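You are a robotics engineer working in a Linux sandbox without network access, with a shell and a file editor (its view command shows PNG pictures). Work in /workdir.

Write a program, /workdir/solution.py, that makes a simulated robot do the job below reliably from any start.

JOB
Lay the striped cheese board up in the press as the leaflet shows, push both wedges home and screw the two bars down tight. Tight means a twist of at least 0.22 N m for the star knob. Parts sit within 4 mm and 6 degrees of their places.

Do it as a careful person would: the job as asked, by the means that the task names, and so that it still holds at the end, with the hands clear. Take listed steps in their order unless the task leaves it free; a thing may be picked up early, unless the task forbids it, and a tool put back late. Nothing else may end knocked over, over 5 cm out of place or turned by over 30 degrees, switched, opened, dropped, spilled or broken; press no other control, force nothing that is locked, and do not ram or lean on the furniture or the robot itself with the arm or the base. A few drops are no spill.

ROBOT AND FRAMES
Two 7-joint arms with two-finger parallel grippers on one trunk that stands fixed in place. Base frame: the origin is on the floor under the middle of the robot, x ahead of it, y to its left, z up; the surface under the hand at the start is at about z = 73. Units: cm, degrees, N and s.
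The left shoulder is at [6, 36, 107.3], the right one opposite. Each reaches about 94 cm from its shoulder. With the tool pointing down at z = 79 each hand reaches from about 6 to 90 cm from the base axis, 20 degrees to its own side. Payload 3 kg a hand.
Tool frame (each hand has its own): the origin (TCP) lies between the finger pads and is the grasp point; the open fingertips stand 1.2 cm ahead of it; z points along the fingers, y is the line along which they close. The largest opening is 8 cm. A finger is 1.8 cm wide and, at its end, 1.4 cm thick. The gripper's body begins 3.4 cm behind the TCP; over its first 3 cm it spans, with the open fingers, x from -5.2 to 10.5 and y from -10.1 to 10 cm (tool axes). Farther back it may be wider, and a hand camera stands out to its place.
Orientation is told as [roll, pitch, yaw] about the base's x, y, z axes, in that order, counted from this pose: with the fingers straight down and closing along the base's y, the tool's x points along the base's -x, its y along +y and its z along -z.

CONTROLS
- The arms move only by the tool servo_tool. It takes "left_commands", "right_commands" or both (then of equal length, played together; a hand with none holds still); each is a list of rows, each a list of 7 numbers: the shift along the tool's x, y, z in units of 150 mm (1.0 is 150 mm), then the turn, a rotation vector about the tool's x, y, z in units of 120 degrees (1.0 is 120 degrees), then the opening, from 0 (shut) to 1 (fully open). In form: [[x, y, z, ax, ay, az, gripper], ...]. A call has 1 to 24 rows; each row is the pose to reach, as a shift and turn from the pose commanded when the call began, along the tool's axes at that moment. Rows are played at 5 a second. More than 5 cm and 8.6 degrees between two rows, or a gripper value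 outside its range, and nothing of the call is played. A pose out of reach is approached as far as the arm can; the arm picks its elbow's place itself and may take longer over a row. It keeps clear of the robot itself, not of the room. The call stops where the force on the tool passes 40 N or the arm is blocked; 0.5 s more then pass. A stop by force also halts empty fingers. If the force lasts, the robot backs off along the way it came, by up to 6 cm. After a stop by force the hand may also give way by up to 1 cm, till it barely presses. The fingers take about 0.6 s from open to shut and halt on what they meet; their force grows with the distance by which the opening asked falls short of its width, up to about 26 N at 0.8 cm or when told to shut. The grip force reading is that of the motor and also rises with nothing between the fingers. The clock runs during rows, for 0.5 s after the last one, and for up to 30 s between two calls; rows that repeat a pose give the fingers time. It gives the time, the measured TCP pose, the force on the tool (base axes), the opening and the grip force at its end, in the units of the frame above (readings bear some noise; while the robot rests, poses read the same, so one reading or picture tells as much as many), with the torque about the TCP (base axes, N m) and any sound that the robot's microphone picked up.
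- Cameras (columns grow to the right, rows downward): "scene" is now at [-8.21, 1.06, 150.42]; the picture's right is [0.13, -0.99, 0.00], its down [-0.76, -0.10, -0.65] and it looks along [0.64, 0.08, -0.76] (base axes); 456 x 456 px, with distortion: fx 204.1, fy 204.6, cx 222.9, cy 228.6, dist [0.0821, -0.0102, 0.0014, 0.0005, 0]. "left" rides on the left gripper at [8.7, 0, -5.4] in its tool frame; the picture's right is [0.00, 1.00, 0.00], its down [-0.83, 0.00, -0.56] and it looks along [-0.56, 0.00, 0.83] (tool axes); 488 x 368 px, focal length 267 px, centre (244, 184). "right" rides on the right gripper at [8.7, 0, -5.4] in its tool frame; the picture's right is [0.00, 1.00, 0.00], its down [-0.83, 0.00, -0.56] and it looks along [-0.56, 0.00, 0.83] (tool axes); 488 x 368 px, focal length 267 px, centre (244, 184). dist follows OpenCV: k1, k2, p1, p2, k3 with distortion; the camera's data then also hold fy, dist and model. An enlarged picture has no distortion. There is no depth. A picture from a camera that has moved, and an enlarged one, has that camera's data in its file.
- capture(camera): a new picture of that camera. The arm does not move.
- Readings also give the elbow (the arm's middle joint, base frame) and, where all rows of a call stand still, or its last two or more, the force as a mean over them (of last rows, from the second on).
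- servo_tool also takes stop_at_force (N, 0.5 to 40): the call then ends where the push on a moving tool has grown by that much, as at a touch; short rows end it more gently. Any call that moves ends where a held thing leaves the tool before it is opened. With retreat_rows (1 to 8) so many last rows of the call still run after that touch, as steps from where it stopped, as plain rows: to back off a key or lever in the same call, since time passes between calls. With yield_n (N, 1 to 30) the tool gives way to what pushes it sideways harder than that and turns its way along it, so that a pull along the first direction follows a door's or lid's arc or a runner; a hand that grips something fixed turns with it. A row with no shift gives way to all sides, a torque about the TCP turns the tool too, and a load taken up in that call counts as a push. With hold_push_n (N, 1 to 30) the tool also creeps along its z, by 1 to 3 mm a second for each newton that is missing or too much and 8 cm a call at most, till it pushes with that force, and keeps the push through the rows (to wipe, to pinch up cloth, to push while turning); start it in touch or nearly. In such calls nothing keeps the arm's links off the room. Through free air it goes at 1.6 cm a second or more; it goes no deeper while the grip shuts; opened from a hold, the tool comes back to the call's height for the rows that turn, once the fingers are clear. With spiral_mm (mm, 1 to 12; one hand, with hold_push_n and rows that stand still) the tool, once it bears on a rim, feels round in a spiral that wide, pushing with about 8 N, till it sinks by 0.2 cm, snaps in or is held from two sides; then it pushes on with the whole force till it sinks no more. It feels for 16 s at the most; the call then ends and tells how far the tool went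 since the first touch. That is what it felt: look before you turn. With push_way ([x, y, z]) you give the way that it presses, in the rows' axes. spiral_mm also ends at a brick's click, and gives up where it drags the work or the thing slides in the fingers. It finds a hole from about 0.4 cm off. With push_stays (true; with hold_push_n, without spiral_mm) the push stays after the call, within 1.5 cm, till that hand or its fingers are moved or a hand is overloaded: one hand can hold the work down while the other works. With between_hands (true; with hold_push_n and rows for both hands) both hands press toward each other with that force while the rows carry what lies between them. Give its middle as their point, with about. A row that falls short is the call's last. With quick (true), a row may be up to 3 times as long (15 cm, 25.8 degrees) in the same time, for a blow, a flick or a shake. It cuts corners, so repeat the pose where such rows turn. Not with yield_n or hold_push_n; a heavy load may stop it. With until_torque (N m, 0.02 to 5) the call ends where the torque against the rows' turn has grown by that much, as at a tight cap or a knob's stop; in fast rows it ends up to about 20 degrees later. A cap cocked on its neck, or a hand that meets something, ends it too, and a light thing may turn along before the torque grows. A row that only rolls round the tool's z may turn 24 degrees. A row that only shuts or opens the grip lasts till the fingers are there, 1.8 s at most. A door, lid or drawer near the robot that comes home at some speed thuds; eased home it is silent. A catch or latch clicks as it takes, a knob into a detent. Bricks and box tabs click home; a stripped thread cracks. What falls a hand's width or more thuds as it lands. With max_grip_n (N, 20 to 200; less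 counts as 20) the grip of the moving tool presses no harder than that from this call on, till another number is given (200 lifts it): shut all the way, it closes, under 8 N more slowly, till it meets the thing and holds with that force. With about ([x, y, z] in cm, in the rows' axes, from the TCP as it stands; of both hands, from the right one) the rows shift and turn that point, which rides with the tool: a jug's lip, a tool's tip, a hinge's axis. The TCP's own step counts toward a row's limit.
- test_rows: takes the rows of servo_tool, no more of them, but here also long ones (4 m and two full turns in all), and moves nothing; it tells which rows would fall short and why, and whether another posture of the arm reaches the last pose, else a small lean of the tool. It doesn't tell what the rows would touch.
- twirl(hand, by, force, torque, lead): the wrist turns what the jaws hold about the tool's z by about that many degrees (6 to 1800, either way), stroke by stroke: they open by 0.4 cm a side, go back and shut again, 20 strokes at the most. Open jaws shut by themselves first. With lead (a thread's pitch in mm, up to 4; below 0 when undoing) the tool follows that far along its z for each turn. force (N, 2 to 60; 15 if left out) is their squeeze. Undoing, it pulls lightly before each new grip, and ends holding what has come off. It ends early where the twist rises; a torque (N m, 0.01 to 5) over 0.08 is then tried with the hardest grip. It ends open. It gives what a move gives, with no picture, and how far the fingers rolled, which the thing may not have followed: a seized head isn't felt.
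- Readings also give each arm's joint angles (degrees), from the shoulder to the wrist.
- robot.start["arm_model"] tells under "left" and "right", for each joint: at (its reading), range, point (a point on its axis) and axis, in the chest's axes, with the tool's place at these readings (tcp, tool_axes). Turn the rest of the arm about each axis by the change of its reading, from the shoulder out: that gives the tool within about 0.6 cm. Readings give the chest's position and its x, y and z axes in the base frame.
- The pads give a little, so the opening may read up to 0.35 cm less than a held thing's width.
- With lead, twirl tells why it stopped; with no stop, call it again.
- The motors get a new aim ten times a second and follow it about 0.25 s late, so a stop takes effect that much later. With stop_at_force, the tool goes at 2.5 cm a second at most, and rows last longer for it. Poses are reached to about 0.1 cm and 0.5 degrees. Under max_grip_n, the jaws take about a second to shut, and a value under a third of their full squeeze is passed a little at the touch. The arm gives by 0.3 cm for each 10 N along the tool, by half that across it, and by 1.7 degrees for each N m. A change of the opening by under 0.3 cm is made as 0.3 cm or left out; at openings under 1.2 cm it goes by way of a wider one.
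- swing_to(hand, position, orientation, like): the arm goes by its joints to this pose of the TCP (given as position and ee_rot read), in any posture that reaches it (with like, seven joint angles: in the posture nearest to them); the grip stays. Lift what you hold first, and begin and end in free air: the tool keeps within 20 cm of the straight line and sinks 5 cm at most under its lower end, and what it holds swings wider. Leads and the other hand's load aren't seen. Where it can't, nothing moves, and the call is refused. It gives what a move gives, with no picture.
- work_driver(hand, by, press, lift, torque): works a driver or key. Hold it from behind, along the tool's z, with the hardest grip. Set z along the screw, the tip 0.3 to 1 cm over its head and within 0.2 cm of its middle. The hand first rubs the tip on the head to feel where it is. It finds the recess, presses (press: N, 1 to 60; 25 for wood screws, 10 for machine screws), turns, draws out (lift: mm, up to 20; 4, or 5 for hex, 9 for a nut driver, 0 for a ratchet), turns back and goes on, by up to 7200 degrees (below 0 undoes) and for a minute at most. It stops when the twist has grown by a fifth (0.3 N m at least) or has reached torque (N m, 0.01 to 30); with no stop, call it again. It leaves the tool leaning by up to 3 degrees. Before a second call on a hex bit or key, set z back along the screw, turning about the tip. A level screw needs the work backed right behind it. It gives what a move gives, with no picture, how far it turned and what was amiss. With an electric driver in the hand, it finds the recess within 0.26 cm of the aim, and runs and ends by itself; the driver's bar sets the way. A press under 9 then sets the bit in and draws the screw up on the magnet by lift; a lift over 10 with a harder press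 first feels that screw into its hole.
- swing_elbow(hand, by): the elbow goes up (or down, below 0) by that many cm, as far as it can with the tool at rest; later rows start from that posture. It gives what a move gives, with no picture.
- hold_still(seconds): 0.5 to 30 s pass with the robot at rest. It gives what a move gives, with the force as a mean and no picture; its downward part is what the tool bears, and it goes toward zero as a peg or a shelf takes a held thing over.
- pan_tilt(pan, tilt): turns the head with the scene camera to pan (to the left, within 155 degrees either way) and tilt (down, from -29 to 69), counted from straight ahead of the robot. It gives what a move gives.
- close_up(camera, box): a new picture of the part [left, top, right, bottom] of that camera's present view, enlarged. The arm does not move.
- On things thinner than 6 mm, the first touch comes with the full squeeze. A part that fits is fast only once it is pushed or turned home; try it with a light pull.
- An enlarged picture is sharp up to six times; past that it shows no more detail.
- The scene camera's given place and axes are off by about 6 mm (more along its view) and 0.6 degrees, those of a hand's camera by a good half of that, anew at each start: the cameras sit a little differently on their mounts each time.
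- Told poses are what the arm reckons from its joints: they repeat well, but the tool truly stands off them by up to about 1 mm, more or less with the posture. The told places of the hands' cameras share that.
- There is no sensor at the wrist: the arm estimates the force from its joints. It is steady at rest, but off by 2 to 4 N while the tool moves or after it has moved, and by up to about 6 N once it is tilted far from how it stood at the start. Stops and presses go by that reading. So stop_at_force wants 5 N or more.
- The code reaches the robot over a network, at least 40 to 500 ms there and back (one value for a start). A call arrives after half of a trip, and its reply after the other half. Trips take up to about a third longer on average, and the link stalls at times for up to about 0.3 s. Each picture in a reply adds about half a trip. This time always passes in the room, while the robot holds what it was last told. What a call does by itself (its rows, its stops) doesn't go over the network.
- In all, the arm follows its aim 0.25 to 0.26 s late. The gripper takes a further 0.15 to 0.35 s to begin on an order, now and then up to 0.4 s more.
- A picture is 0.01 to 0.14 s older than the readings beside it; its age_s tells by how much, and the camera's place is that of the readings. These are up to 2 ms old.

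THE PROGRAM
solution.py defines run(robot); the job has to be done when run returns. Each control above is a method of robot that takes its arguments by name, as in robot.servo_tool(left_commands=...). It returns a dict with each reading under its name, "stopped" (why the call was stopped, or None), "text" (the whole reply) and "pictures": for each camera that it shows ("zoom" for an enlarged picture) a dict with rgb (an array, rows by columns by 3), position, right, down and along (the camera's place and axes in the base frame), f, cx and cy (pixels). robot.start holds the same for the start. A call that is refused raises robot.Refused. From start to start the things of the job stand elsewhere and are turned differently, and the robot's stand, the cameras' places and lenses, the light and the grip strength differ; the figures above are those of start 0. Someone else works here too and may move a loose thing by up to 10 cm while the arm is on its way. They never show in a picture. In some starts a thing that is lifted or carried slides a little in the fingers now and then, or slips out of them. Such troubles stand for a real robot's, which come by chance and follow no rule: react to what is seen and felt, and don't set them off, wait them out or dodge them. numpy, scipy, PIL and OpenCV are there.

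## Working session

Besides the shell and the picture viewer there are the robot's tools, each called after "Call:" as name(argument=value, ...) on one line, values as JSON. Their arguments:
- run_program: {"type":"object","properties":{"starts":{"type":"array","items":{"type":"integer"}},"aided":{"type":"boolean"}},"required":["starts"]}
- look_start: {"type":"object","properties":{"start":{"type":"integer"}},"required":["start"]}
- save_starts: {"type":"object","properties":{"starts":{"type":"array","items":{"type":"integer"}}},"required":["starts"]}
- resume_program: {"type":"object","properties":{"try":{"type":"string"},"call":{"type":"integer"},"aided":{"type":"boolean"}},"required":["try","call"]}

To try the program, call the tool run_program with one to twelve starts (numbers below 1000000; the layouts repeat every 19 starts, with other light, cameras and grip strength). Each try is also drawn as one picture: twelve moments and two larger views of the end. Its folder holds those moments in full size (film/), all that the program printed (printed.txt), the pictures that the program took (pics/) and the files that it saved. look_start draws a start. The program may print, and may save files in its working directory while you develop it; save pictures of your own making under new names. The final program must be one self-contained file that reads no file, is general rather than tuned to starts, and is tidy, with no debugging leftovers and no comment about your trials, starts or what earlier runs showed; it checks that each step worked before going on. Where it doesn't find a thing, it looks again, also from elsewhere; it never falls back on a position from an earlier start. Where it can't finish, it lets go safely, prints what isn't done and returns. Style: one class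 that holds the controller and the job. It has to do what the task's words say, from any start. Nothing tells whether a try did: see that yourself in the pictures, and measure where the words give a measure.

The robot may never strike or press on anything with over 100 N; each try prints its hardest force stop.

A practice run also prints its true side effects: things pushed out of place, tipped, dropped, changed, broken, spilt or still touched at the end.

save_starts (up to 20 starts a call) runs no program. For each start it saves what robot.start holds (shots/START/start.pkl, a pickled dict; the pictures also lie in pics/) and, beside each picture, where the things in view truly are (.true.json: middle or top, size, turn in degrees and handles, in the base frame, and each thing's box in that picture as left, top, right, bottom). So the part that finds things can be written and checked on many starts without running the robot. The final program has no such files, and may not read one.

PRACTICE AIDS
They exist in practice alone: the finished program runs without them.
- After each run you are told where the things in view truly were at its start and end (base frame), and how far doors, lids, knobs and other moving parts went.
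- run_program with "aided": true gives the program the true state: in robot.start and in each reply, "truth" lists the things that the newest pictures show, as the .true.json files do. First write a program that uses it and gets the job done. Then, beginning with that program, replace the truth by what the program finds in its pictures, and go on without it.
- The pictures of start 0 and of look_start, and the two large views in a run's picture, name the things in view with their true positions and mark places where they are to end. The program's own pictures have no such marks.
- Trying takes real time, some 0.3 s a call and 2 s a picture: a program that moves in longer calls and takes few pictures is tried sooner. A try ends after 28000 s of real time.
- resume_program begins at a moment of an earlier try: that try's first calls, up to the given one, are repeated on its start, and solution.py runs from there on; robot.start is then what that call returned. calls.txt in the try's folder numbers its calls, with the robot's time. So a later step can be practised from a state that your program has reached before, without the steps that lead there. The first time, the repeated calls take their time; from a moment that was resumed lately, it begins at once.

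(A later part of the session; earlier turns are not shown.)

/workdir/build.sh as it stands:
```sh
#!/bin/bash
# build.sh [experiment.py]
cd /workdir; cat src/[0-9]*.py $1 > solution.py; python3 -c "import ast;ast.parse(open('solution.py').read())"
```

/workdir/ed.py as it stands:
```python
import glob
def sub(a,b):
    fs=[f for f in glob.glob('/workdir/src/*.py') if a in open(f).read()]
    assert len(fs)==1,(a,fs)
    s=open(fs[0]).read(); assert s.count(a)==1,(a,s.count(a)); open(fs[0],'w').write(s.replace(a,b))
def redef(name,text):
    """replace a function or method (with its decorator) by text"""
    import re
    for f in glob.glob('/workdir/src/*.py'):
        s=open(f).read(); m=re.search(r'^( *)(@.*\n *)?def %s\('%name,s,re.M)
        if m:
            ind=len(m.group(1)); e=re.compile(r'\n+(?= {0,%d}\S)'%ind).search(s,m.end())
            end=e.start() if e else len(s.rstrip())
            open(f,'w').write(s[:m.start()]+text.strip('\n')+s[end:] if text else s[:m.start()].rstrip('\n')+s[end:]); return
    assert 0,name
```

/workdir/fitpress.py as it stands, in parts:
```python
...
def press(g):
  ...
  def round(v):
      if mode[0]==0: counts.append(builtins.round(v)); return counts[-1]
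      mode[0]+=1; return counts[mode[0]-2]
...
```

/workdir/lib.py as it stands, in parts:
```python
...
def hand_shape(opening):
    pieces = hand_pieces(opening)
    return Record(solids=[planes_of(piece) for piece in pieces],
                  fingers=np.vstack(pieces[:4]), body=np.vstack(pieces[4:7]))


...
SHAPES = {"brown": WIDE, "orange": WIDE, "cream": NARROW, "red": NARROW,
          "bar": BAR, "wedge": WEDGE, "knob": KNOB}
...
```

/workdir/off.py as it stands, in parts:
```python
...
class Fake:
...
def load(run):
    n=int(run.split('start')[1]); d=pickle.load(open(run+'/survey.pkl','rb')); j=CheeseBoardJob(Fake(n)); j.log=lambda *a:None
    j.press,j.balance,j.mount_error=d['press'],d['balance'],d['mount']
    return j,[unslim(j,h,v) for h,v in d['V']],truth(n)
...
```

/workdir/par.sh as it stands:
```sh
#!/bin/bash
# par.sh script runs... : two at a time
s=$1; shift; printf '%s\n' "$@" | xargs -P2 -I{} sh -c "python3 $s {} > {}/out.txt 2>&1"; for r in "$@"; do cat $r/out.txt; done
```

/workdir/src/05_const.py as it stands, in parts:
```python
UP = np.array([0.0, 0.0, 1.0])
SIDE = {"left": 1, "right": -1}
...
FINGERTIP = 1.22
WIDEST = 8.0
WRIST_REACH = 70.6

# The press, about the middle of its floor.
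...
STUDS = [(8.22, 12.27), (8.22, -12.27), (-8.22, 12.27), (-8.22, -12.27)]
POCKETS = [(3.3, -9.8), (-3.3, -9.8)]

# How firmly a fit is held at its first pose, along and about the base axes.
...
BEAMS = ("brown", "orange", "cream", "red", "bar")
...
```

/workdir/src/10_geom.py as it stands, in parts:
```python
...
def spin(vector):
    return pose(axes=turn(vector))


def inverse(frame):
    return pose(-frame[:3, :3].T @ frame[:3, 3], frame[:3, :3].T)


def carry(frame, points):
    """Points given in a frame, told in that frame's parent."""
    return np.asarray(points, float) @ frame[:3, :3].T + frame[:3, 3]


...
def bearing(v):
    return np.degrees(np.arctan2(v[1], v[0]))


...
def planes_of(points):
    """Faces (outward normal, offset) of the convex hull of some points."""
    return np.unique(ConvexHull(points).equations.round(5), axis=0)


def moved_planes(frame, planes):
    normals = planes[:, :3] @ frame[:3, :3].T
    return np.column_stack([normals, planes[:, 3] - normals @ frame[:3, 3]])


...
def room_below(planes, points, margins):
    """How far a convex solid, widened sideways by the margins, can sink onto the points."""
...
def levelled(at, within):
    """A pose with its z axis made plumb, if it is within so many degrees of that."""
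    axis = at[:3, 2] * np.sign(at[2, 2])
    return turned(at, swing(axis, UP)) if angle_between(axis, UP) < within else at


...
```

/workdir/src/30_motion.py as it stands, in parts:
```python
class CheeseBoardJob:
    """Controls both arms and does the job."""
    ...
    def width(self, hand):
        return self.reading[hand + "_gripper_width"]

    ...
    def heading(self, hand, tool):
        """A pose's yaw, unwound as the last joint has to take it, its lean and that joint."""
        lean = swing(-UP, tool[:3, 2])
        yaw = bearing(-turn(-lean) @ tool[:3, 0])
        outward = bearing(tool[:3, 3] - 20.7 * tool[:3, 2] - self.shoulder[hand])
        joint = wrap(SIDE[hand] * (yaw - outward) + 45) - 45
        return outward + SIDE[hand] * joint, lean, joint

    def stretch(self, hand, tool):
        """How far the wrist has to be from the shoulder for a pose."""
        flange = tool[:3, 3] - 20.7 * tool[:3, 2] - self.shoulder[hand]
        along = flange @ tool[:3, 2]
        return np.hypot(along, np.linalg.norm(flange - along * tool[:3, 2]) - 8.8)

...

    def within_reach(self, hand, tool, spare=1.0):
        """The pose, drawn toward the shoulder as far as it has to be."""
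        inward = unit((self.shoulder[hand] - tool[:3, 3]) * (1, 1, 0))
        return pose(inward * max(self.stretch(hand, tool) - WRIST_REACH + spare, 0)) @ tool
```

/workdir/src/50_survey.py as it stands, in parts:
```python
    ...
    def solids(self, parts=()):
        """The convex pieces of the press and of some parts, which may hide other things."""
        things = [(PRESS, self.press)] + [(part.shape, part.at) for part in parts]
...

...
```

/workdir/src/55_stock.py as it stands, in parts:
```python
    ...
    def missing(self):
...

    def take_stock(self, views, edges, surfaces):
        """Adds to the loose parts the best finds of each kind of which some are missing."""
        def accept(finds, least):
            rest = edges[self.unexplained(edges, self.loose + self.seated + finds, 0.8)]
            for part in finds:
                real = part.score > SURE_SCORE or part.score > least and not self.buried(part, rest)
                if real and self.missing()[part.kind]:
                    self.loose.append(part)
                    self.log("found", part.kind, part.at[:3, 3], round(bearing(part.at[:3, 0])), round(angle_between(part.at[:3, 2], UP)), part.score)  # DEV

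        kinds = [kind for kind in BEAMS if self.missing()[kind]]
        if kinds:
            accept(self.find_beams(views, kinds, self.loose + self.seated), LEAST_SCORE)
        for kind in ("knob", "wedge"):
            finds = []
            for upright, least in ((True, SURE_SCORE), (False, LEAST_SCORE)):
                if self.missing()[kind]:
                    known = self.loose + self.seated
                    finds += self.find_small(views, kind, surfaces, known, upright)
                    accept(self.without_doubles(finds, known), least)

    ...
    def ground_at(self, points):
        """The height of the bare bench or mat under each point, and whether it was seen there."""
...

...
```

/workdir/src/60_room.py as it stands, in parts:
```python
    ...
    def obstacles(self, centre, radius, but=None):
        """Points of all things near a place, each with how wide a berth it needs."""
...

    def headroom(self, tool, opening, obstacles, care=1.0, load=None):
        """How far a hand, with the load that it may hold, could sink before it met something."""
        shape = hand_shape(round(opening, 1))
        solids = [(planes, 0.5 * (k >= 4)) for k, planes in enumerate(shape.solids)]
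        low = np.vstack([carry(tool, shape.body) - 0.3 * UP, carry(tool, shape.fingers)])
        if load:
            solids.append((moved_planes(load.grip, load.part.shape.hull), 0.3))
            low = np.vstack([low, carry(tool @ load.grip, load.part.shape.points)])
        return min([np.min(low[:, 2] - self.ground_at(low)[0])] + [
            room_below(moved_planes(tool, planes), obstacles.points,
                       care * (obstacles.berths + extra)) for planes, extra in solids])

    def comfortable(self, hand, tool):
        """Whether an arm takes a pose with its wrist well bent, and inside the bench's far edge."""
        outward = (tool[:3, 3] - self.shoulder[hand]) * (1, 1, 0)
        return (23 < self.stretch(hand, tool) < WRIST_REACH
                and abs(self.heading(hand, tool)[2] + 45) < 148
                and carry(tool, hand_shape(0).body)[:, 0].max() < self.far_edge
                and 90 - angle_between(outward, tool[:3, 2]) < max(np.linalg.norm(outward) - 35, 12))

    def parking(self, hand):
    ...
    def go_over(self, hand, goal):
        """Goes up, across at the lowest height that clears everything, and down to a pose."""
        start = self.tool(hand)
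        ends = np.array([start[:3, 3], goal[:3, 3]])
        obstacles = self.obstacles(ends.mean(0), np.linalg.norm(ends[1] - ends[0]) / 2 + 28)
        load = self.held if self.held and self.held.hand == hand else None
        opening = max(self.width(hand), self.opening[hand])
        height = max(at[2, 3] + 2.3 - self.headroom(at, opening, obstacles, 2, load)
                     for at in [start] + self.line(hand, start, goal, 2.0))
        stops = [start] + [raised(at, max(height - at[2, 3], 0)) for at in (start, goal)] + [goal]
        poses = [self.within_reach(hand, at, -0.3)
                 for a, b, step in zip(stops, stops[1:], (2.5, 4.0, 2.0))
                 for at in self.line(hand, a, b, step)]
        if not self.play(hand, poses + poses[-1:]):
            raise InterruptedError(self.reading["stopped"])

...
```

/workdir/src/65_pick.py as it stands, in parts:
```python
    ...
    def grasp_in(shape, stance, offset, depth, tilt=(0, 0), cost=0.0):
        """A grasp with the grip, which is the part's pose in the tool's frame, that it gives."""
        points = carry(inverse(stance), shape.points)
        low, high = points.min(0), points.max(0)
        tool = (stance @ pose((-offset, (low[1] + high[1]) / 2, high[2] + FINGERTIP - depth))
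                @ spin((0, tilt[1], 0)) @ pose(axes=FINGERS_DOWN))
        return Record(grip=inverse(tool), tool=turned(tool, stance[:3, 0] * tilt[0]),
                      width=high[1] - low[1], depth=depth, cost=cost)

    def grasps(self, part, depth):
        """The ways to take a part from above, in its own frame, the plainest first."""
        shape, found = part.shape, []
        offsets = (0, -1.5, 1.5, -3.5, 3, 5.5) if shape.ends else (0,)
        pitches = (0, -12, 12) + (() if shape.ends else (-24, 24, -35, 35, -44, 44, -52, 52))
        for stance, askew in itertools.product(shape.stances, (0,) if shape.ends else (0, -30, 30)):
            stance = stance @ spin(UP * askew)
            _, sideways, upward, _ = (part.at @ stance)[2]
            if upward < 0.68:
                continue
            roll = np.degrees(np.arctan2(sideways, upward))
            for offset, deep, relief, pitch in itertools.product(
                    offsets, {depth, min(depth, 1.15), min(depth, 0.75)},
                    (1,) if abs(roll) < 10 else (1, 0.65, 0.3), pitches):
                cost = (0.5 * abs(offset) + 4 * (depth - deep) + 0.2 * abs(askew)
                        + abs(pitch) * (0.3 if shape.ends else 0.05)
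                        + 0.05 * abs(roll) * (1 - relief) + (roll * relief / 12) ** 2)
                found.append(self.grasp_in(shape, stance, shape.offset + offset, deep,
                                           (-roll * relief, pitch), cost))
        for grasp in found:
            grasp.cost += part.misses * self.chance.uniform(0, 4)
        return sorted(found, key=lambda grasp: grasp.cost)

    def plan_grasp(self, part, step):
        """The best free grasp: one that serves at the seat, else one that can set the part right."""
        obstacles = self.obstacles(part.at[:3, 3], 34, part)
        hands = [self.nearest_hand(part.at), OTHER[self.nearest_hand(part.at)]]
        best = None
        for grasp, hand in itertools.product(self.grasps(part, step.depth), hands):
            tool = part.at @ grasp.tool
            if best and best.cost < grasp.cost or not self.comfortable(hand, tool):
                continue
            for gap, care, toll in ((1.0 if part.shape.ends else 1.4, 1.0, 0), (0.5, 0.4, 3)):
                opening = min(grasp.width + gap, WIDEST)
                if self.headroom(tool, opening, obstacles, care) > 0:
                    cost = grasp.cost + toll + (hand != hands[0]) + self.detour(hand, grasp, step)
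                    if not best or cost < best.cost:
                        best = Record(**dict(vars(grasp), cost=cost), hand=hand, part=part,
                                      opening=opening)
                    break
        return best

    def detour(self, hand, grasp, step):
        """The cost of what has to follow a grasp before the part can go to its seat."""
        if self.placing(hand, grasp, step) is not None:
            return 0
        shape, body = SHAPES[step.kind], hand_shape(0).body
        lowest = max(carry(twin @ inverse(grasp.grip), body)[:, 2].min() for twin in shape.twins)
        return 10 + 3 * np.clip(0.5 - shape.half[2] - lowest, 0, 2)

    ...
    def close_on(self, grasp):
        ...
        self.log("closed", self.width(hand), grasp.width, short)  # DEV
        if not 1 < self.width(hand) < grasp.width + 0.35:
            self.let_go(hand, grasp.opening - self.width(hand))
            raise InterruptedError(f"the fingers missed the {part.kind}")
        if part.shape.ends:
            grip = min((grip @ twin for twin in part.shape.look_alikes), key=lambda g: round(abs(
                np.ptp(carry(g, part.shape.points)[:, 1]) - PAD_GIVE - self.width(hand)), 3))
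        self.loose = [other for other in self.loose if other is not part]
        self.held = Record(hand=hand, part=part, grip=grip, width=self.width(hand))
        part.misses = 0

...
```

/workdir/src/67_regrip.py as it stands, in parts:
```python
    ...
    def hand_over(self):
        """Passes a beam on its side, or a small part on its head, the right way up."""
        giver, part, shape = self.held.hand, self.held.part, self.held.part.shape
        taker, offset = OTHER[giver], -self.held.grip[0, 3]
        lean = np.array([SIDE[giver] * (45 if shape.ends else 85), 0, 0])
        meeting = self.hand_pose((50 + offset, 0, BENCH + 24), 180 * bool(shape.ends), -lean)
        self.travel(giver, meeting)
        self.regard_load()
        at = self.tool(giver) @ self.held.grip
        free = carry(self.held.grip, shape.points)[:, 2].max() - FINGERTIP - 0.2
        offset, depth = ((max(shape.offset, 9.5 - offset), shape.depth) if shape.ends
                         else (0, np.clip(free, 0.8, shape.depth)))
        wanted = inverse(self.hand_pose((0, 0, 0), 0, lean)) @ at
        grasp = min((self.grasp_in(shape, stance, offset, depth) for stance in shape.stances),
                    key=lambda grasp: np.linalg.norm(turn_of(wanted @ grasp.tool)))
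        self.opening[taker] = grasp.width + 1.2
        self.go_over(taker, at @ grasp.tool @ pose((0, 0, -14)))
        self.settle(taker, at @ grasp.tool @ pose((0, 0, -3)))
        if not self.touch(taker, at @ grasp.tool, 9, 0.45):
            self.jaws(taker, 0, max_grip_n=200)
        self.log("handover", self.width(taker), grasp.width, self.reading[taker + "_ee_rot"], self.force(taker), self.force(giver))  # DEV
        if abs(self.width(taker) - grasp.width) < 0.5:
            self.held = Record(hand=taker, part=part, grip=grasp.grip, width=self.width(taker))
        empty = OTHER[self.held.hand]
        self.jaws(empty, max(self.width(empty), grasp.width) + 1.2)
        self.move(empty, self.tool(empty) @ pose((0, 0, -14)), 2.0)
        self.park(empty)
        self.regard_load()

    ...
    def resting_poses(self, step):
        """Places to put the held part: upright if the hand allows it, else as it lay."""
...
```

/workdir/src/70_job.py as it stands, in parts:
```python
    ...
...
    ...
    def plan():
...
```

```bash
        near = np.mean([self.shoulder[hand] for hand in hands], 0) * (1, 0.7, 0) + (52, 0, BENCH)
        twin = min(shape.twins, key=lambda twin: round((held.grip @ twin)[2, 2], 2))
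        tools = [turned(seat, UP * yaw) @ inverse(held.grip @ twin)
                 for yaw in sorted(range(-180, 180, 30), key=abs)]
        leans = [swing(tool[:3, 2], -UP) for tool in tools]
        ways = [turned(tool, unit(lean) * ease) @ held.grip for ease in (0, 11)
                for tool, lean in zip(tools, leans) if np.linalg.norm(lean) - ease < 56]
        ways += [turned(held.part.at, UP * yaw) for yaw in self.chance.permutation(24) * 15]
        for way in ways:
            spots = [at for at in self.free_spots(shape, way[:3, :3], near)
                     if max(np.linalg.norm((self.shoulder[h] - at[:3, 3])[:2]) for h in hands) < 75
                     and self.comfortable(held.hand, at @ inverse(held.grip))]
            yield from spots[:25]

    def put_aside(self, step):
        """Sets the held part down in the open, to be taken anew."""
        held = self.held
        for at in self.resting_poses(step):
            tool = at @ inverse(held.grip)
            if self.headroom(tool, held.width + 1, self.obstacles(at[:3, 3], 34)) > 0:
                break
        else:
            raise RuntimeError(f"there is no room to put a {held.part.kind} down")
        self.log("put aside", at[:3, 3], at[:3, 2], self.heading(held.hand, tool)[:2])  # DEV
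        self.travel(held.hand, raised(tool, 5))
        self.touch(held.hand, raised(tool, 0.6), 8, 0.5)
        self.touch(held.hand, raised(self.tool(held.hand), -1.4), 5, 0.2)
        if self.width(held.hand) < 0.8:
            raise InterruptedError(f"the {held.part.kind} slipped out")
        if self.tool(held.hand)[2, 3] > tool[2, 3] + 1.3:
            self.clutter = np.vstack([self.clutter, carry(at, held.part.shape.skin)])
            raise InterruptedError("something lies where the bench was bare")
        held.part.at = self.tool(held.hand) @ held.grip
        self.loose.append(held.part)
        self.let_go(held.hand)

    def change_grip(self, step):
        shape, grip = self.held.part.shape, self.held.grip
        upright = max(-(grip @ twin)[2, 2] for twin in shape.twins)
        if upright < (0.5 if shape.ends else -0.8):
            self.hand_over()
        else:
            self.put_aside(step)
E
cat > src/70_job.py <<'E'

    # ---------------------------------------------------------------- putting in place

    def placing(self, hand, grasp, step):
        """The tool's pose that lands a part so gripped for its step, or None if there is none."""
        landing = self.press @ step.landing
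        if step.kind == "knob" and abs(grasp.grip[0, 3]) > 0.3:
            return None
        for twin in SHAPES[step.kind].twins:
            tool = landing @ twin @ inverse(grasp.grip)
            if (angle_between(tool[:3, 2], -UP) < step.lean and self.comfortable(hand, tool)
                    and (step.kind != "wedge" or abs(grasp.grip[1, 1]) > 0.95)
                    and self.headroom(tool, grasp.width + 0.4,
                                      self.obstacles(tool[:3, 3], 22), 0.4) > -0.35):
                return tool
        return None

    def place_press(self, at):
        for part in self.seated:
            part.at = at @ inverse(self.press) @ part.at
        self.press = at

    def look_at_press(self, hand, also=()):
        """Finds the press anew, since it stands loose; gives the two views."""
        views = self.look_twice(hand, carry(self.press, corners((-12, -13, 0), (12, 13, 3))),
                                (0, 7, 0))
        for span, yaws in ((1.2, (-1.5, 0, 1.5)), (11, range(-30, 31, 3))):
            blockers = self.solids(self.seated + list(also))[5:] if span < 2 else ()
            guesses = [turned(self.press, UP * yaw) for yaw in yaws]
            at = self.hunt(views, PRESS, guesses, (span, span, 0), 0.2 + span / 40, 1, blockers)[0]
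            at = self.fit(views, PRESS, at, 0.3, SLIDING, blockers)
            self.log("press", hand, at[:3, 3], turn_of(at)[2], self.support(views, PRESS, at, blockers))  # DEV
            if self.support(views, PRESS, at, blockers) > LEAST_SCORE:
                self.place_press(at)
                break
        return views

    def aim(self, step):
        """Holds the part over its landing and measures both; gives the tool's pose there."""
        held = self.held
        self.travel(held.hand, raised(self.placing(held.hand, held, step), step.clear + 1.5))
        views = [self.regard_load()]
        load = Record(shape=held.part.shape, at=self.tool(held.hand) @ held.grip)
        blockers = self.solids(self.seated + [load])[5:]
        at = self.fit(views, PRESS, self.press, 0.25, RESTING, blockers)
        self.log("aim", held.hand, (at - self.press)[:3, 3], turn_of(at)[2], self.support(views, PRESS, at, blockers))  # DEV
        if self.support(views, PRESS, at, blockers) > 0.3:
            self.place_press(at)
        else:
            self.look_at_press(OTHER[held.hand])
        return self.placing(held.hand, held, step)

    def set_down(self, step):
        """Feels the held part down onto its landing, each further time a little beside it."""
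        held, hand, tool = self.held, self.held.hand, self.aim(step)
        if tool is None:
            return
        nudge = np.array(step.nudges[step.tries % len(step.nudges)])
        step.tries += 1
        tool = turned(pose(self.press[:3, :2] @ nudge[:2]) @ tool, UP * nudge[2])
        if np.linalg.norm((tool - self.tool(hand))[:2, 3]) > 2.5:
            self.travel(hand, raised(tool, step.clear + 1.5))
        self.settle(hand, raised(tool, step.clear))
        self.touch(hand, raised(tool, -0.4), 5, 0.25)
        short = self.tool(hand)[2, 3] - tool[2, 3]
        self.log("down", short, (self.tool(hand) - tool)[:2, 3], self.force(hand), self.reading["stopped"] and self.reading["stopped"][25:70])  # DEV
        before = held.grip
        if held.part.shape.ends or self.width(hand) < 0.8:
            self.regard_load()
        if short > 0.5 or abs(turn_of(held.grip @ inverse(before))[1]) > 2:
            self.move(hand, raised(tool, step.clear + 1.5), 1.0)
            return
        held.part.at = self.tool(hand) @ held.grip
        if step.kind != "knob":
            self.let_go(hand, 0.55)
        self.finish(hand, held.part, step)

    def on_track(self, part, step):
        """Whether a part lies rightly turned between its landing and its seat."""
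        at = inverse(self.press) @ part.at
        track = np.array([[step.seat[:3, 3], step.landing[:3, 3] + 0.01]])
        errors = [inverse(step.seat) @ at @ twin for twin in part.shape.twins]
        angles = [angle_between(error[:3, 2], UP) if step.kind == "knob"
                  else np.linalg.norm(turn_of(error)) for error in errors]
        return off_lines(at[None, :3, 3], track).min() < 0.35 and min(angles) < 10

    def pose_at_press(self, hand, place):
        """A hand, this one if it can, and its pose at a place in the press, closing along x."""
        for hand, yaw in itertools.product((hand, OTHER[hand]), (-90, 90)):
            tool = self.press @ self.hand_pose(place, yaw * SIDE[hand])
            if self.comfortable(hand, tool):
                return hand, tool
        raise RuntimeError("the press is out of reach")

    def push_strip(self, hand, step):
        """Slides a strip against the others with the flanks of both fingers."""
        flank = SHAPES[step.kind].half[1] + 0.9
        begin, end = max(step.landing[1, 3] - flank - 0.5, -9.65), step.seat[1, 3] - flank
        hand, tool = self.pose_at_press(hand, (0, begin, FINGERTIP + 0.5))
        way = self.press[:3, 1]
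        self.opening[hand] = 5.2
        self.travel(hand, raised(tool, 4))
        self.settle(hand, raised(tool, 2.2))
        self.touch(hand, tool, 7, 0.45)
        tool = self.tool(hand)
        self.touch(hand, pose(way * (end - begin + 0.12)) @ tool, 6, 0.25)
        self.log("pushed", hand, carry(inverse(self.press), self.tool(hand)[:3, 3]) - (0, end, 1.72), self.force(hand), bool(self.reading["stopped"]))  # DEV
        eased = pose(-0.25 * way) @ self.tool(hand)
        self.play(hand, [eased] + self.line(hand, eased, raised(eased, 4), 1.5))

    def press_wedge(self, hand, step):
        """Pushes a wedge down with the shut fingers till it sinks no more."""
        hand, tool = self.pose_at_press(hand, step.seat[:3, 3] + UP * (WEDGE.half[2] + FINGERTIP))
        self.opening[hand] = 0
        self.travel(hand, raised(tool, 3.5))
        self.touch(hand, tool, 5, 0.25)
        for force in (20, 30, 30, 30):
            height = self.tool(hand)[2, 3]
            self.play(hand, [self.tool(hand)] * 10, hold_push_n=force)
            self.log("wedge", force, (self.tool(hand) - tool)[:3, 3], self.force(hand))  # DEV
            if force == 30 and height - self.tool(hand)[2, 3] < 0.08:
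                break
        self.move(hand, raised(tool, 5), 1.0)

    def screw_down(self, hand, step):
        """Turns the held knob down its stud till it is tight; False if it does not get so."""
        self.held = None
        for _ in range(4):
            self.reading = self.robot.twirl(hand=hand, by=1080, force=15, torque=TWIST, lead=LEAD)
            self.log("twirl", self.reading["fingers rolled"], carry(inverse(self.press @ step.seat), self.tool(hand)[:3, 3]), self.reading["stopped"])  # DEV
            if self.reading["stopped"]:
                break
        tight = "torque" in (self.reading["stopped"] or "")
        self.jaws(hand, 5.4)
        self.move(hand, raised(self.tool(hand), 4), 1.0)
        return tight

    def finish(self, hand, part, step):
        """Takes a landed part the rest of its way, then looks whether it sits in its seat."""
        self.lost, firm = part, True
        part.at = self.press @ step.landing
        self.loose.append(part)
        try:
            if step.kind == "knob":
                firm = self.screw_down(hand, step)
            elif step.kind == "wedge":
                self.press_wedge(hand, step)
            elif step.kind != "bar":
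                self.push_strip(hand, step)
            part.at = self.press @ step.seat
            hand = min(SIDE, key=lambda hand: np.linalg.norm((self.tool(hand) - part.at)[:3, 3]))
            views = self.look_at_press(hand, [part])
        finally:
            self.loose.pop()
        part.at = self.press @ step.seat
        found = self.refound(views, part)
        self.log("confirm", step.kind, (found.at - part.at)[:3, 3], turn_of(inverse(part.at) @ found.at), found.score, self.truth_error(part))  # DEV
        if found.score < LEAST_SCORE:
            return
        self.lost = None
        if firm and self.on_track(found, step) and np.linalg.norm((found.at - part.at)[:3, 3]) < 0.3:
            self.seated.append(part)
            step.done = True
        else:
            self.loose.append(found)
            self.stray = found

    # ---------------------------------------------------------------- the job

    @staticmethod
    def plan():
        """The leaflet's steps: where in the press each part is set down, and where it ends."""
        def step(kind, seat, beside, clear, lean, nudges, depth=None):
            return Record(kind=kind, seat=seat, landing=pose(beside) @ seat, clear=clear, lean=lean,
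                          nudges=[(0, 0, 0)] * 2 + nudges, depth=depth or SHAPES[kind].depth,
                          tries=0, done=False)

        along = [(x, 0, 0) for x in (0.12, -0.12, 0.24, -0.24)]
        around = [(x, y, 0) for x, y in circle(0.1, 4)]
        edges = FENCE - np.cumsum([2 * SHAPES[kind].half[1] for kind in PATTERN])
        seats = [pose(SHAPES[kind].half * (0, 1, 1) + (0, edge, 0))
                 for kind, edge in zip(PATTERN, edges)]
        steps = [step(kind, seat, (0, -1.9, 0), 2.4, 14, along)
                 for kind, seat in zip(PATTERN[:-1], seats)]
        steps += [step(PATTERN[-1], seats[-1], (0, -0.25, 0.75), 1.9, 4, along, 0.75)]
        steps += [step("wedge", pose((x, -9.8, 2.3), turn(UP * -90)), UP * 1.5, 1.2, 26, along)
                  for x in (3.3, -3.3)]
        steps += [step("bar", pose((x, 0, 3.4), turn(UP * 90)), UP * 0, 3.5, 14,
                       [(0, 0, 0.4), (0, 0, -0.4)] + around) for x, _ in STUDS[::2]]
        steps += [step("knob", pose((*STUDS[k], 5.75)), UP * 0.62, 0.7, 5, around)
                  for k in (1, 0, 3, 2)]
        return steps

    def advance(self, step):
        """Does the next thing that brings a step nearer to its end."""
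        if self.held and self.width(self.held.hand) < 0.8:
            self.lost, self.lost.at = self.held.part, self.tool(self.held.hand)
            self.held = None
        if self.held:
            if self.placing(self.held.hand, self.held, step) is None:
                self.change_grip(step)
            else:
                self.set_down(step)
        elif self.lost or not any(part.kind == step.kind for part in self.loose):
            self.search_again(step.kind, (self.lost.at if self.lost else self.press)[:3, 3])
            finds = [part for part in self.loose if part.kind == step.kind]
            if not finds:
                raise RuntimeError(f"no {step.kind} is to be found")
            self.lost, self.stray = None, finds[-1]
        else:
            self.take_up(step)

    def carry_out(self, step):
        self.log("STEP", step.kind, step.seat[:3, 3])  # DEV
        for _ in range(30):
            try:
                self.advance(step)
            except InterruptedError as trouble:
                print(f"Trying again: {trouble}")
                self.log("TROUBLE", trouble)  # DEV
            if step.done:
                self.checkpoint()  # DEV
                return
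        raise RuntimeError(f"a {step.kind} will not go to its place")

    def clear_hands(self):
        """Lowers what is held till it rests, lets go and parks both hands."""
        if self.held:
            hand = self.held.hand
            self.touch(hand, raised(self.tool(hand), BENCH - self.tool(hand)[2, 3]), 6, 0.5)
            self.let_go(hand)
        for hand in SIDE if self.clutter is not None else ():
            self.park(hand)

    def run(self):
        steps = self.plan()
        try:
            if not self.restore(steps):  # DEV
                self.get_to_know_bench()
            self.checkpoint()  # DEV
            for step in steps:
                if step.done or len(self.seated) >= STOP_AFTER: continue  # DEV
                self.carry_out(step)
        except (RuntimeError, InterruptedError, self.robot.Refused) as trouble:
            left = Counter(step.kind for step in steps if not step.done)
            print(f"Stopped: {trouble}. Not in place: {dict(left)}")
        self.clear_hands()
E
cat > src/89_dev.py <<'E'

    def log(self, *what):  # DEV
        print("%.0f" % self.reading["t"], *[np.round(w, 2) if isinstance(w, (float, np.floating, np.ndarray)) else w for w in what], file=open("log.txt", "a"))  # DEV

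    def truth_error(self, part):  # DEV
        things = [t for t in getattr(self.robot, "last_truth", None) or () if part.kind in t["name"].split()]  # DEV
        if not things: return ""  # DEV
        t = min(things, key=lambda t: np.linalg.norm(part.at[:3, 3] - t["centre"]))  # DEV
        return "ERR %s yaw %s tilt %s" % (np.round(part.at[:3, 3] - t["centre"], 2), t["yaw"], t["tilt"])  # DEV

    def checkpoint(self):  # DEV
        import pickle  # DEV
        slim = lambda parts: [(p.kind, p.at, p.score) for p in parts]  # DEV
        state = {k: getattr(self, k) for k in ("mount_error", "balance", "press", "ground", "far_edge", "clutter")}  # DEV
        pickle.dump((state, slim(self.loose), slim(self.seated)), open("state%d.pkl" % len(self.seated), "wb"))  # DEV
        self.log("CHECKPOINT", len(self.seated), "call", self.robot.calls)  # DEV

    def restore(self, steps):  # DEV
        if not STATE: return False  # DEV
        import pickle, base64, zlib  # DEV
        state, loose, seated = pickle.loads(zlib.decompress(base64.b64decode(STATE)))  # DEV
        vars(self).update(state); self.ground = np.float64(self.ground); self.clutter = np.float64(self.clutter); self.ground_tree = cKDTree(self.ground[:, :2])  # DEV
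        self.loose, self.seated = ([Record(kind=k, shape=SHAPES[k], at=at, score=s, misses=0) for k, at, s in parts] for parts in (loose, seated))  # DEV
        for step in steps[:len(seated)]: step.done = True  # DEV
        return True  # DEV
E
cat > src/90_run.py <<'E'


class Spy:  # DEV
    def __init__(self, robot): self.robot, self.calls, self.last_truth, self.start, self.Refused = robot, 0, None, robot.start, robot.Refused  # DEV
    def __getattr__(self, name):  # DEV
        def call(**options):  # DEV
            reply = getattr(self.robot, name)(**options); self.calls += 1  # DEV
            if name in ("capture", "close_up"): self.last_truth = reply.get("truth")  # DEV
            odd = {k: v for k, v in reply.items() if "sound" in k or "heard" in k or "short" in k}  # DEV
            if odd or "limit" in str(reply.get("stopped")): print("   call", self.calls, odd, reply.get("stopped"), file=open("log.txt", "a"))  # DEV
            return reply  # DEV
        return call  # DEV
STATE, STOP_AFTER = None, 99  # DEV
def run(robot):
    np.set_printoptions(precision=2, suppress=True, linewidth=200); robot = Spy(robot)  # DEV
    CheeseBoardJob(robot).run()
E
echo "STOP_AFTER=3" > x.py; ./build.sh x.py; wc solution.py; tail -5 runs/010*/calls.txt
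```

```text
 1718 10620 91613 solution.py
411 1031.2 s servo_tool
412 1032.4 s servo_tool
413 1034.1 s servo_tool
414 1035.5 s servo_tool
415 1041.2 s servo_tool
```

```bash
cd /workdir && python3 - <<'E'
from ed import *
sub("WIDEST = 8.0\n","WIDEST = 8.0\nPAD_GIVE = 0.07\n")
sub("POCKETS = [(3.3, -9.8), (-3.3, -9.8)]\n","LEAD = 1.25\nTWIST = 0.36\n")
E
cat >> off.py <<'E'
def load3(run):
    n=int(run.split('start')[1]); j=CheeseBoardJob(Fake(n)); j.log=print
    if os.path.exists(run+'/state0.pkl'):
        d,loose,_=pickle.load(open(run+'/state0.pkl','rb')); d['loose']=loose
    else: d=pickle.load(open(run+'/stock.pkl','rb'))
    vars(j).update(d); j.ground_tree=cKDTree(j.ground[:,:2])
    j.loose=[Record(kind=k,shape=SHAPES[k],at=levelled(at,16/SHAPES[k].half[0]),score=s,misses=0) for k,at,s in d['loose']]
    return j
E
cat > t13.py <<'E'
from off import *
for run in sys.argv[1:]:
    j=load3(run); steps=j.plan(); print(run)
    for step in steps:
        t=time.time(); P=[p for p in j.loose if p.kind==step.kind]
        if not P: print('  none',step.kind); continue
        G=[j.plan_grasp(p,step) for p in P]; k=np.argmin([g.cost+.03*np.linalg.norm((p.at-j.press@step.seat)[:3,3]) if g else 40 for g,p in zip(G,P)]); g,p=G[k],P[k]
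        j.loose=[q for q in j.loose if q is not p]
        for rep in range(3):
            if not g: print('  NO GRASP',p.kind,p.at[:3,3]); break
            y,l,_=j.heading(g.hand,p.at@g.tool)
            if g.cost>1 or rep: print('  ',p.kind,p.at[:3,3],g.hand,'cost %.1f yaw %.0f'%(g.cost,y),l[:2].round(),g.grip[:3,3],'%.1f %.1fs'%(g.opening,time.time()-t))
            if j.placing(g.hand,g,step) is not None: break
            j.held=Record(hand=g.hand,part=p,grip=g.grip,width=g.width)
            for at in j.resting_poses(step):
                if j.headroom(at@inverse(g.grip),g.width+1,j.obstacles(at[:3,3],34))>0: break
            else: print('      NO ROOM'); break
            print('      aside',at[:3,3],at[:3,2],j.heading(g.hand,at@inverse(g.grip))[1][:2].round()); p.at=levelled(at,20); j.held=None; g=j.plan_grasp(p,step)
        p.at=j.press@step.seat; j.seated.append(p)
E
./par.sh t13.py runs/014_start{19,21,32,34}
```

```text
runs/014_start19
   orange [ 68.77 -11.22  75.36] right cost 3.8 yaw 1 [ 0. -0.] [-6.    0.    0.62] 2.7 0.3s
   cream [45.46 40.1  74.9 ] left cost 2.0 yaw 105 [-3. -1.] [-3.    0.    0.62] 2.4 0.1s
   cream [ 43.44 -16.9   74.11] left cost 2.8 yaw -89 [-0. -0.] [-1.    0.    0.62] 2.4 0.1s
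   brown [68.47 23.83 75.39] left cost 3.0 yaw -1 [-0. -0.] [-4.5   0.    1.57] 2.7 0.1s
   wedge [ 87.52 -31.93  76.6 ] right cost 4.2 yaw 176 [ -2. -24.] [-0.66  0.    1.48] 4.1 1.0s
   wedge [ 84.2  -39.47  76.12] right cost 16.8 yaw -47 [-16. -15.] [0.66 0.   1.48] 3.6 0.8s
      aside [ 62.   -26.    76.62] [-0.  0.  1.] [-0. 24.]
   wedge [ 62.   -26.    76.62] right cost 0.0 yaw 90 [-0. -0.] [0.   0.   1.62] 5.0 0.9s
   knob [84.24 32.2  75.32] left cost 10.4 yaw -29 [-0. -0.] [0.  0.  1.1] 4.3 1.4s
   knob [87.51 50.22 75.37] left cost 14.2 yaw 13 [  5. -23.] [0.31 0.   0.69] 3.9 0.5s
      aside [40.  -2.  74.1] [0. 0. 1.] [  0. -24.]
   knob [40.  -2.  74.1] right cost 0.0 yaw 0 [-0.  0.] [0.   0.   0.75] 4.8 0.7s
   knob [92.42 40.93 75.16] left cost 17.8 yaw -160 [ 12. -33.] [-0.86  0.    1.23] 3.9 0.2s
      aside [76.   36.   75.33] [-0. -0.  1.] [  0. -35.]
   knob [76.   36.   75.33] left cost 0.0 yaw -180 [ 0. -0.] [0.   0.   0.75] 4.8 0.3s
runs/014_start21
   orange [46.21 -5.6  75.01] left cost 1.7 yaw -109 [ 3. -1.] [-4.5   0.    0.62] 3.2 0.0s
   cream [ 68.83 -25.84  75.33] right cost 3.0 yaw 1 [0. 0.] [-3.    0.    1.17] 2.4 0.4s
   red [44.85 23.08 74.88] left cost 2.1 yaw -64 [-3. -1.] [-7.5   0.    0.62] 2.4 0.0s
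   cream [68.45 18.52 75.52] left cost 3.0 yaw -1 [ 0. -0.] [-4.5   0.    0.62] 1.9 0.3s
  none brown
   wedge [ 87.1  -42.62  76.57] right cost 1.2 yaw -71 [-23.  -8.] [0.66 0.   1.48] 5.0 0.7s
  NO GRASP wedge [ 78.65 -52.82  74.29]
   bar [ 53.22 -33.73  75.38] right cost 16.1 yaw -90 [0. 0.] [-6.2   0.    0.82] 3.4 0.3s
      aside [ 56.   -34.    75.57] [ 0.96 -0.26 -0.08] [1. 4.]
   bar [ 56.   -34.    75.57] right cost 16.1 yaw 75 [-0.  0.] [-6.2   0.    0.82] 3.4 0.6s
      aside [ 36.   -46.    74.34] [ 0.86 -0.5  -0.08] [2. 4.]
   bar [ 36.   -46.    74.34] right cost 16.1 yaw 60 [-0.  0.] [-6.2   0.    0.82] 3.4 0.9s
      aside [ 64.   -30.    75.65] [ 0.   -1.   -0.08] [4. 0.]
   knob [83.27 33.02 75.43] left cost 10.0 yaw -110 [ 0. -0.] [-0.   -0.    0.75] 4.8 3.0s
      aside [36.    4.   74.08] [0. 0. 1.] [ 0. -0.]
   knob [36.    4.   74.08] right cost 1.0 yaw 0 [ 0. -0.] [0.   0.   0.75] 4.8 3.2s
   knob [ 69.09 -46.63  75.48] right cost 11.8 yaw 53 [-28.  21.] [-0.43  0.    0.61] 4.8 1.2s
      aside [ 60.   -30.    75.38] [0. 0. 1.] [-0. 35.]
   knob [ 60.   -30.    75.38] right cost 0.0 yaw 0 [-0.  0.] [0.   0.   0.75] 4.8 1.3s
   knob [89.74 40.25 75.55] left cost 13.2 yaw -127 [ 28. -21.] [-0.63 -0.    0.9 ] 4.8 0.2s
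      aside [60.   30.   75.42] [-0.  0.  1.] [ 30. -17.]
   knob [60.   30.   75.42] left cost 0.0 yaw 60 [-0. -0.] [0.   0.   0.75] 4.8 0.3s
runs/014_start32
   orange [ 68.74 -21.35  75.38] right cost 3.8 yaw 1 [-0.  0.] [-6.    0.    0.62] 2.7 0.2s
   red [69.06 23.11 75.32] left cost 1.5 yaw -180 [-0.  0.] [-7.5   0.    0.62] 2.4 0.1s
  NO GRASP cream [46.14 18.43 73.65]
   wedge [ 85.96 -32.48  76.58] right cost 16.6 yaw 23 [  5. -11.] [0.34 0.   1.58] 6.1 0.4s
      aside [ 62.   -30.    76.59] [ 0. -0.  1.] [-10.  -6.]
   wedge [ 62.   -30.    76.59] right cost 0.0 yaw 90 [0. 0.] [0.   0.   1.62] 5.0 0.5s
   bar [ 46.03 -23.06  74.14] right cost 2.2 yaw 90 [0. 0.] [-6.2   0.    1.27] 3.6 0.1s
   knob [88.3  39.65 75.36] left cost 11.2 yaw 33 [ 13. -20.] [0.31 0.   0.69] 4.8 0.8s
      aside [70.   26.   75.36] [-0.  0.  1.] [ -0. -24.]
   knob [70.   26.   75.36] left cost 0.0 yaw -0 [-0. -0.] [0.   0.   0.75] 4.8 0.9s
   knob [92.54 30.62 75.28] left cost 17.8 yaw -185 [ -3. -35.] [-0.43  0.    0.61] 5.2 0.5s
      aside [ 44.   -22.    74.09] [-0. -0.  1.] [-18. -30.]
   knob [ 44.   -22.    74.09] right cost 0.0 yaw -0 [ 0. -0.] [0.   0.   0.75] 4.8 0.6s
   knob [89.53 23.62 75.29] left cost 22.1 yaw -41 [-23. -26.] [0.63 0.   0.9 ] 4.3 0.4s
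      aside [62.   24.   75.38] [0. 0. 1.] [-35.   0.]
   knob [62.   24.   75.38] left cost 0.0 yaw -60 [-0.  0.] [ 0.   -0.    0.75] 4.8 0.5s
runs/014_start34
   orange [ 68.84 -16.34  75.37] right cost 3.8 yaw 1 [ 0. -0.] [-6.    0.    0.62] 2.7 0.3s
   brown [68.43 18.73 75.33] left cost 3.0 yaw -1 [0. 0.] [-4.5   0.    1.57] 2.7 0.2s
   wedge [ 84.47 -41.83  76.6 ] right cost 10.0 yaw -50 [-0. -0.] [0.   0.   1.62] 4.5 0.5s
      aside [ 62.   -24.    76.61] [0. 0. 1.] [ 0. -0.]
   wedge [ 62.   -24.    76.61] right cost 0.0 yaw 90 [ 0. -0.] [0.   0.   1.62] 5.0 0.6s
   wedge [ 89.73 -30.62  76.49] right cost 17.8 yaw 51 [ 27. -22.] [0.93 0.   1.33] 6.1 0.2s
      aside [ 64.   -24.    76.61] [0. 0. 1.] [ 30. -17.]
   wedge [ 64.   -24.    76.61] right cost 0.0 yaw 90 [-0.  0.] [0.   0.   1.62] 5.0 0.3s
   bar [44.19  0.58 74.36] left cost 18.7 yaw -85 [0. 0.] [-6.2   0.    1.37] 3.4 0.4s
      aside [56.   32.   75.76] [ 0.9  -0.41 -0.15] [3. 8.]
   bar [56.   32.   75.76] left cost 16.5 yaw 65 [-0.  0.] [-6.2   0.    0.82] 3.4 0.8s
      aside [62.  32.  75.7] [-0.09  0.98 -0.15] [-9. -1.]
   bar [62.  32.  75.7] left cost 16.5 yaw -175 [ 0. -0.] [-6.2   0.    0.82] 3.4 1.1s
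      aside [60.  32.  75.7] [-0.35  0.93 -0.15] [-8. -3.]
   knob [ 69.07 -42.09  75.46] right cost 11.2 yaw -99 [-24.   4.] [0.31 0.   0.69] 4.8 1.5s
      aside [ 60.   -26.    75.46] [-0.  0.  1.] [ 21. -12.]
   knob [ 60.   -26.    75.46] right cost 0.0 yaw 120 [-0. -0.] [ 0.   -0.    0.75] 4.8 1.6s
   knob [88.98 39.92 75.25] left cost 14.2 yaw 49 [ 18. -16.] [0.61 0.   1.37] 4.8 0.6s
      aside [66.   30.   75.37] [0. 0. 1.] [  0. -24.]
   knob [66.   30.   75.37] left cost 0.0 yaw 0 [-0.  0.] [0.   0.   0.75] 4.8 0.8s
  NO GRASP knob [93.93 32.85 75.28]
  NO GRASP knob [89.6  25.84 75.37]
```

```bash
cd /workdir && cat >> off.py <<'E'
def why(j,p,step,n=5):
    ob=j.obstacles(p.at[:3,3],34,p); R=[]
    for g in j.grasps(p,step.depth):
        for h in SIDE:
            tool=p.at@g.tool
            if j.comfortable(h,tool):
                o=g.width+.5; rs=[room_below(moved_planes(tool,pl),ob.points,.4*(ob.berths+.5*(k>=4))) for k,pl in enumerate(hand_shape(round(o,1)).solids)]
                k=np.argmin(rs); pl=moved_planes(tool,hand_shape(round(o,1)).solids[k])
                R.append((j.headroom(tool,o,ob,.4),h,g,k,pl,np.array(rs)))
    print(len(R),'comfortable')
    for r,h,g,k,pl,rs in sorted(R,key=lambda r:-r[0])[:n]:
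        i=np.argmin([room_below(pl,ob.points[i:i+1],.4*(ob.berths[i:i+1]+.5*(k>=4))) for i in range(len(ob.points))])
        print('  %.1f'%r,h,'%.0f'%j.heading(h,p.at@g.tool)[0],j.heading(h,p.at@g.tool)[1].round(),k,ob.points[i],rs.round(1))
E
cat > t14.py <<'E'
from off import *
j=load3('runs/014_start34'); step=j.plan()[-1]
K=[p for p in j.loose if p.kind=='knob' and p.at[1,3]<35 and p.at[1,3]>0]
for p in K:
    j.loose=[p]; print(p.at[:3,3],bearing(p.at[:3,0])); why(j,p,step)
C=j.clutter; print(C[(C[:,0]>82)&(C[:,1]>21)&(C[:,1]<45)&(C[:,0]<99)].round(1).tolist())
E
python3 t14.py
```

```text
[93.93 32.85 75.28] 3.705193333341675
0 comfortable
[89.6  25.84 75.37] 24.668908703907185
72 comfortable
  -10.6 left -35 [-25. -36.   0.] 2 [88.54 22.22 86.58] [  inf   inf -10.6  -3.7  -3.    inf   inf   inf   inf]
  -10.6 left -35 [-20. -29.   0.] 2 [88.54 22.22 86.58] [  inf   inf -10.6  -7.1  -3.4   inf   inf   inf   inf]
  -10.7 left -35 [-14. -20.   0.] 2 [88.54 22.22 86.58] [  inf   inf -10.7  -7.3  -5.1  -8.4   inf   inf  11.7]
  -11.0 left -35 [-25. -36.   0.] 2 [88.54 22.22 86.58] [  inf   inf -11.   -4.1  -3.4   inf   inf   inf   inf]
  -11.0 left -35 [-20. -29.   0.] 2 [88.54 22.22 86.58] [  inf   inf -11.   -7.5  -3.8   inf   inf   inf   inf]
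[[82.1, 21.9, 76.7], [82.1, 22.1, 76.3], [82.9, 21.7, 78.3], [82.7, 22.3, 77.0], [83.6, 21.9, 78.8], [83.6, 22.4, 79.3], [84.2, 22.0, 79.7], [84.2, 22.3, 79.7], [83.7, 22.8, 77.1], [84.7, 22.0, 78.9], [84.8, 22.3, 81.0], [85.6, 22.0, 81.9], [85.7, 22.2, 82.5], [85.3, 22.8, 79.3], [86.1, 21.9, 83.2], [86.1, 22.4, 83.2], [86.9, 21.1, 84.5], [86.9, 22.0, 84.5], [86.8, 22.3, 83.9], [87.5, 21.1, 85.0], [87.8, 22.0, 86.0], [87.6, 22.3, 85.7], [88.2, 21.2, 85.6], [88.5, 22.0, 87.0], [88.5, 22.2, 86.6], [88.9, 21.1, 87.9], [89.1, 21.9, 88.3], [89.2, 22.1, 87.9], [89.9, 21.1, 89.5], [89.3, 21.4, 87.5], [89.9, 22.2, 89.1], [90.3, 22.0, 88.7], [90.6, 22.2, 90.1], [90.8, 21.1, 90.2], [91.2, 22.3, 91.2], [91.8, 22.2, 91.5]]
```

```bash
cd /workdir && python3 - <<'E'
from ed import *
sub("WRIST_REACH = 70.6","WRIST_REACH = 71.6")
sub("def within_reach(self, hand, tool, spare=1.0):","def within_reach(self, hand, tool, spare=2.0):")
sub("self.within_reach(hand, at, -0.3)","self.within_reach(hand, at, -0.1)")
sub('''    return Record(solids=[planes_of(piece) for piece in pieces],''','''    return Record(solids=[(piece, planes_of(piece)) for piece in pieces],''')
redef('headroom','''
    def headroom(self, tool, opening, obstacles, care=1.0, load=None):
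        """How far a hand, with the load that it may hold, could sink before it met something."""
        shape = hand_shape(round(opening, 1))
        solids = list(shape.solids)
        low = np.vstack([carry(tool, shape.body) - 0.3 * UP, carry(tool, shape.fingers)])
        if load:
            solids.append((carry(load.grip, load.part.shape.points),
                           moved_planes(load.grip, load.part.shape.hull)))
            low = np.vstack([low, carry(tool, solids[-1][0])])
        rooms = [np.min(low[:, 2] - self.ground_at(low)[0])]
        for k, (piece, planes) in enumerate(solids):
            (west, south, _), (east, north, _) = np.sort(carry(tool, piece), 0)[[0, -1]]
            x, y, _ = obstacles.points.T
            under = (x > west - 3) & (x < east + 3) & (y > south - 3) & (y < north + 3)
            if under.any():
                rooms.append(room_below(moved_planes(tool, planes), obstacles.points[under],
                                        care * (obstacles.berths[under] + 0.5 * (k >= 4))))
        return min(rooms)
''')
redef('grasps','''
    def grasps(self, part, depth):
        """The ways to take a part from above, in its own frame, the plainest first."""
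        shape, found = part.shape, []
        if shape.ends:
            skews, offsets, pitches, cants = (0,), (0, -1.5, 1.5, -3.5, 3, 5.5), (0, 12), (0,)
        else:
            skews, offsets, pitches = (0, -15, 15, -30, 30), (0,), (0, 12, 24, 35, 44, 52)
            cants = (0, -16, 16)
        for stance, skew in itertools.product(shape.stances, skews):
            stance = stance @ spin(UP * skew)
            _, sideways, upward, _ = (part.at @ stance)[2]
            if upward < 0.68:
                continue
            roll = np.degrees(np.arctan2(sideways, upward))
            rolls = cants if abs(roll) < 10 else (0, 0.35 * roll, 0.7 * roll)
            for offset, deep, cant, pitch in itertools.product(
                    offsets, {depth, min(depth, 1.15), min(depth, 0.75)}, rolls,
                    {way * pitch for pitch in pitches for way in (-1, 1)}):
                cost = (0.5 * abs(offset) + 4 * (depth - deep) + 0.15 * abs(skew)
                        + abs(pitch) * (0.3 if shape.ends else 0.05) + (cant / 12) ** 2
                        + abs(cant - roll) * (0.05 if shape.ends else 0.3)
                        + part.misses * self.chance.uniform(0, 4))
                grasp = self.grasp_in(shape, stance, shape.offset + offset, deep,
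                                      (cant - roll, pitch), cost)
                grasp.square = bool(shape.ends) or (skew == 0 and abs(cant - roll) < 10)
                found.append(grasp)
        return sorted(found, key=lambda grasp: grasp.cost)
''')
sub("width=high[1] - low[1], depth=depth, cost=cost)","width=high[1] - low[1], depth=depth, cost=cost, square=True)")
sub('''cost = grasp.cost + toll + (hand != hands[0]) + self.detour(hand, grasp, step)''','''cost = (grasp.cost + toll + (hand != hands[0]) + self.detour(hand, grasp, step)
                            + 2 * max(self.stretch(hand, tool) + 1.5 - WRIST_REACH, 0))''')
sub('''self.held = Record(hand=hand, part=part, grip=grip, width=self.width(hand))''','''self.held = Record(**dict(vars(grasp), grip=grip))''')
sub('''self.held = Record(hand=taker, part=part, grip=grasp.grip, width=self.width(taker))''','''self.held = Record(**vars(grasp), hand=taker, part=part)''')
sub('''        if step.kind == "knob" and abs(grasp.grip[0, 3]) > 0.3:''','''        if not grasp.square or step.kind == "knob" and abs(grasp.grip[0, 3]) > 0.3:''')
sub('''        if self.placing(hand, grasp, step) is not None:
            return 0''','''        if self.placing(hand, grasp, step) is not None:
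            return 0''')
sub("for kind in BEAMS if self.missing()[kind]]","for kind in BEAMS if self.missing()[kind]]")
E
sed -i 's/for k,pl in enumerate(hand_shape/for k,(_,pl) in enumerate(hand_shape/; s/.solids\[k\])/.solids[k][1])/' off.py; sed -i 's/j.held=Record(hand=g.hand,part=p,grip=g.grip,width=g.width)/j.held=g/' t13.py; python3 t13.py runs/014_start34 | tail -13; echo "STOP_AFTER=3" > x.py; ./build.sh x.py
```

```text
      aside [ 34.   -12.    74.45] [ 0.63  0.76 -0.15] [-7.  5.]
   bar [ 34.   -12.    74.45] right cost 16.4 yaw 140 [-0. -0.] [-6.2   0.    0.82] 3.4 1.0s
      aside [38.   -6.   74.45] [ 0.98 -0.16 -0.15] [1. 9.]
   knob [ 69.07 -42.09  75.46] right cost 11.2 yaw -99 [-24.   4.] [0.31 0.   0.69] 4.8 6.5s
      aside [ 60.   -26.    75.46] [-0.  0.  1.] [ 21. -12.]
   knob [ 60.   -26.    75.46] right cost 0.0 yaw 120 [-0. -0.] [ 0.   -0.    0.75] 4.8 6.9s
   knob [88.98 39.92 75.25] left cost 13.5 yaw -176 [  2. -24.] [-0.31 -0.    0.69] 5.0 3.5s
      aside [ 40.   -12.    74.11] [-0.  0.  1.] [-17. -17.]
   knob [ 40.   -12.    74.11] left cost 1.0 yaw -120 [-0. -0.] [-0.   -0.    0.75] 4.8 3.9s
   knob [93.93 32.85 75.28] left cost 21.8 yaw -191 [ -9. -43.] [-1.04  0.    1.08] 4.1 2.1s
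      aside [ 42.   -20.    74.14] [0. 0. 1.] [-11. -43.]
   knob [ 42.   -20.    74.14] right cost 0.0 yaw 60 [-0.  0.] [0.   0.   0.75] 4.8 2.4s
  NO GRASP knob [89.6  25.84 75.37]
```

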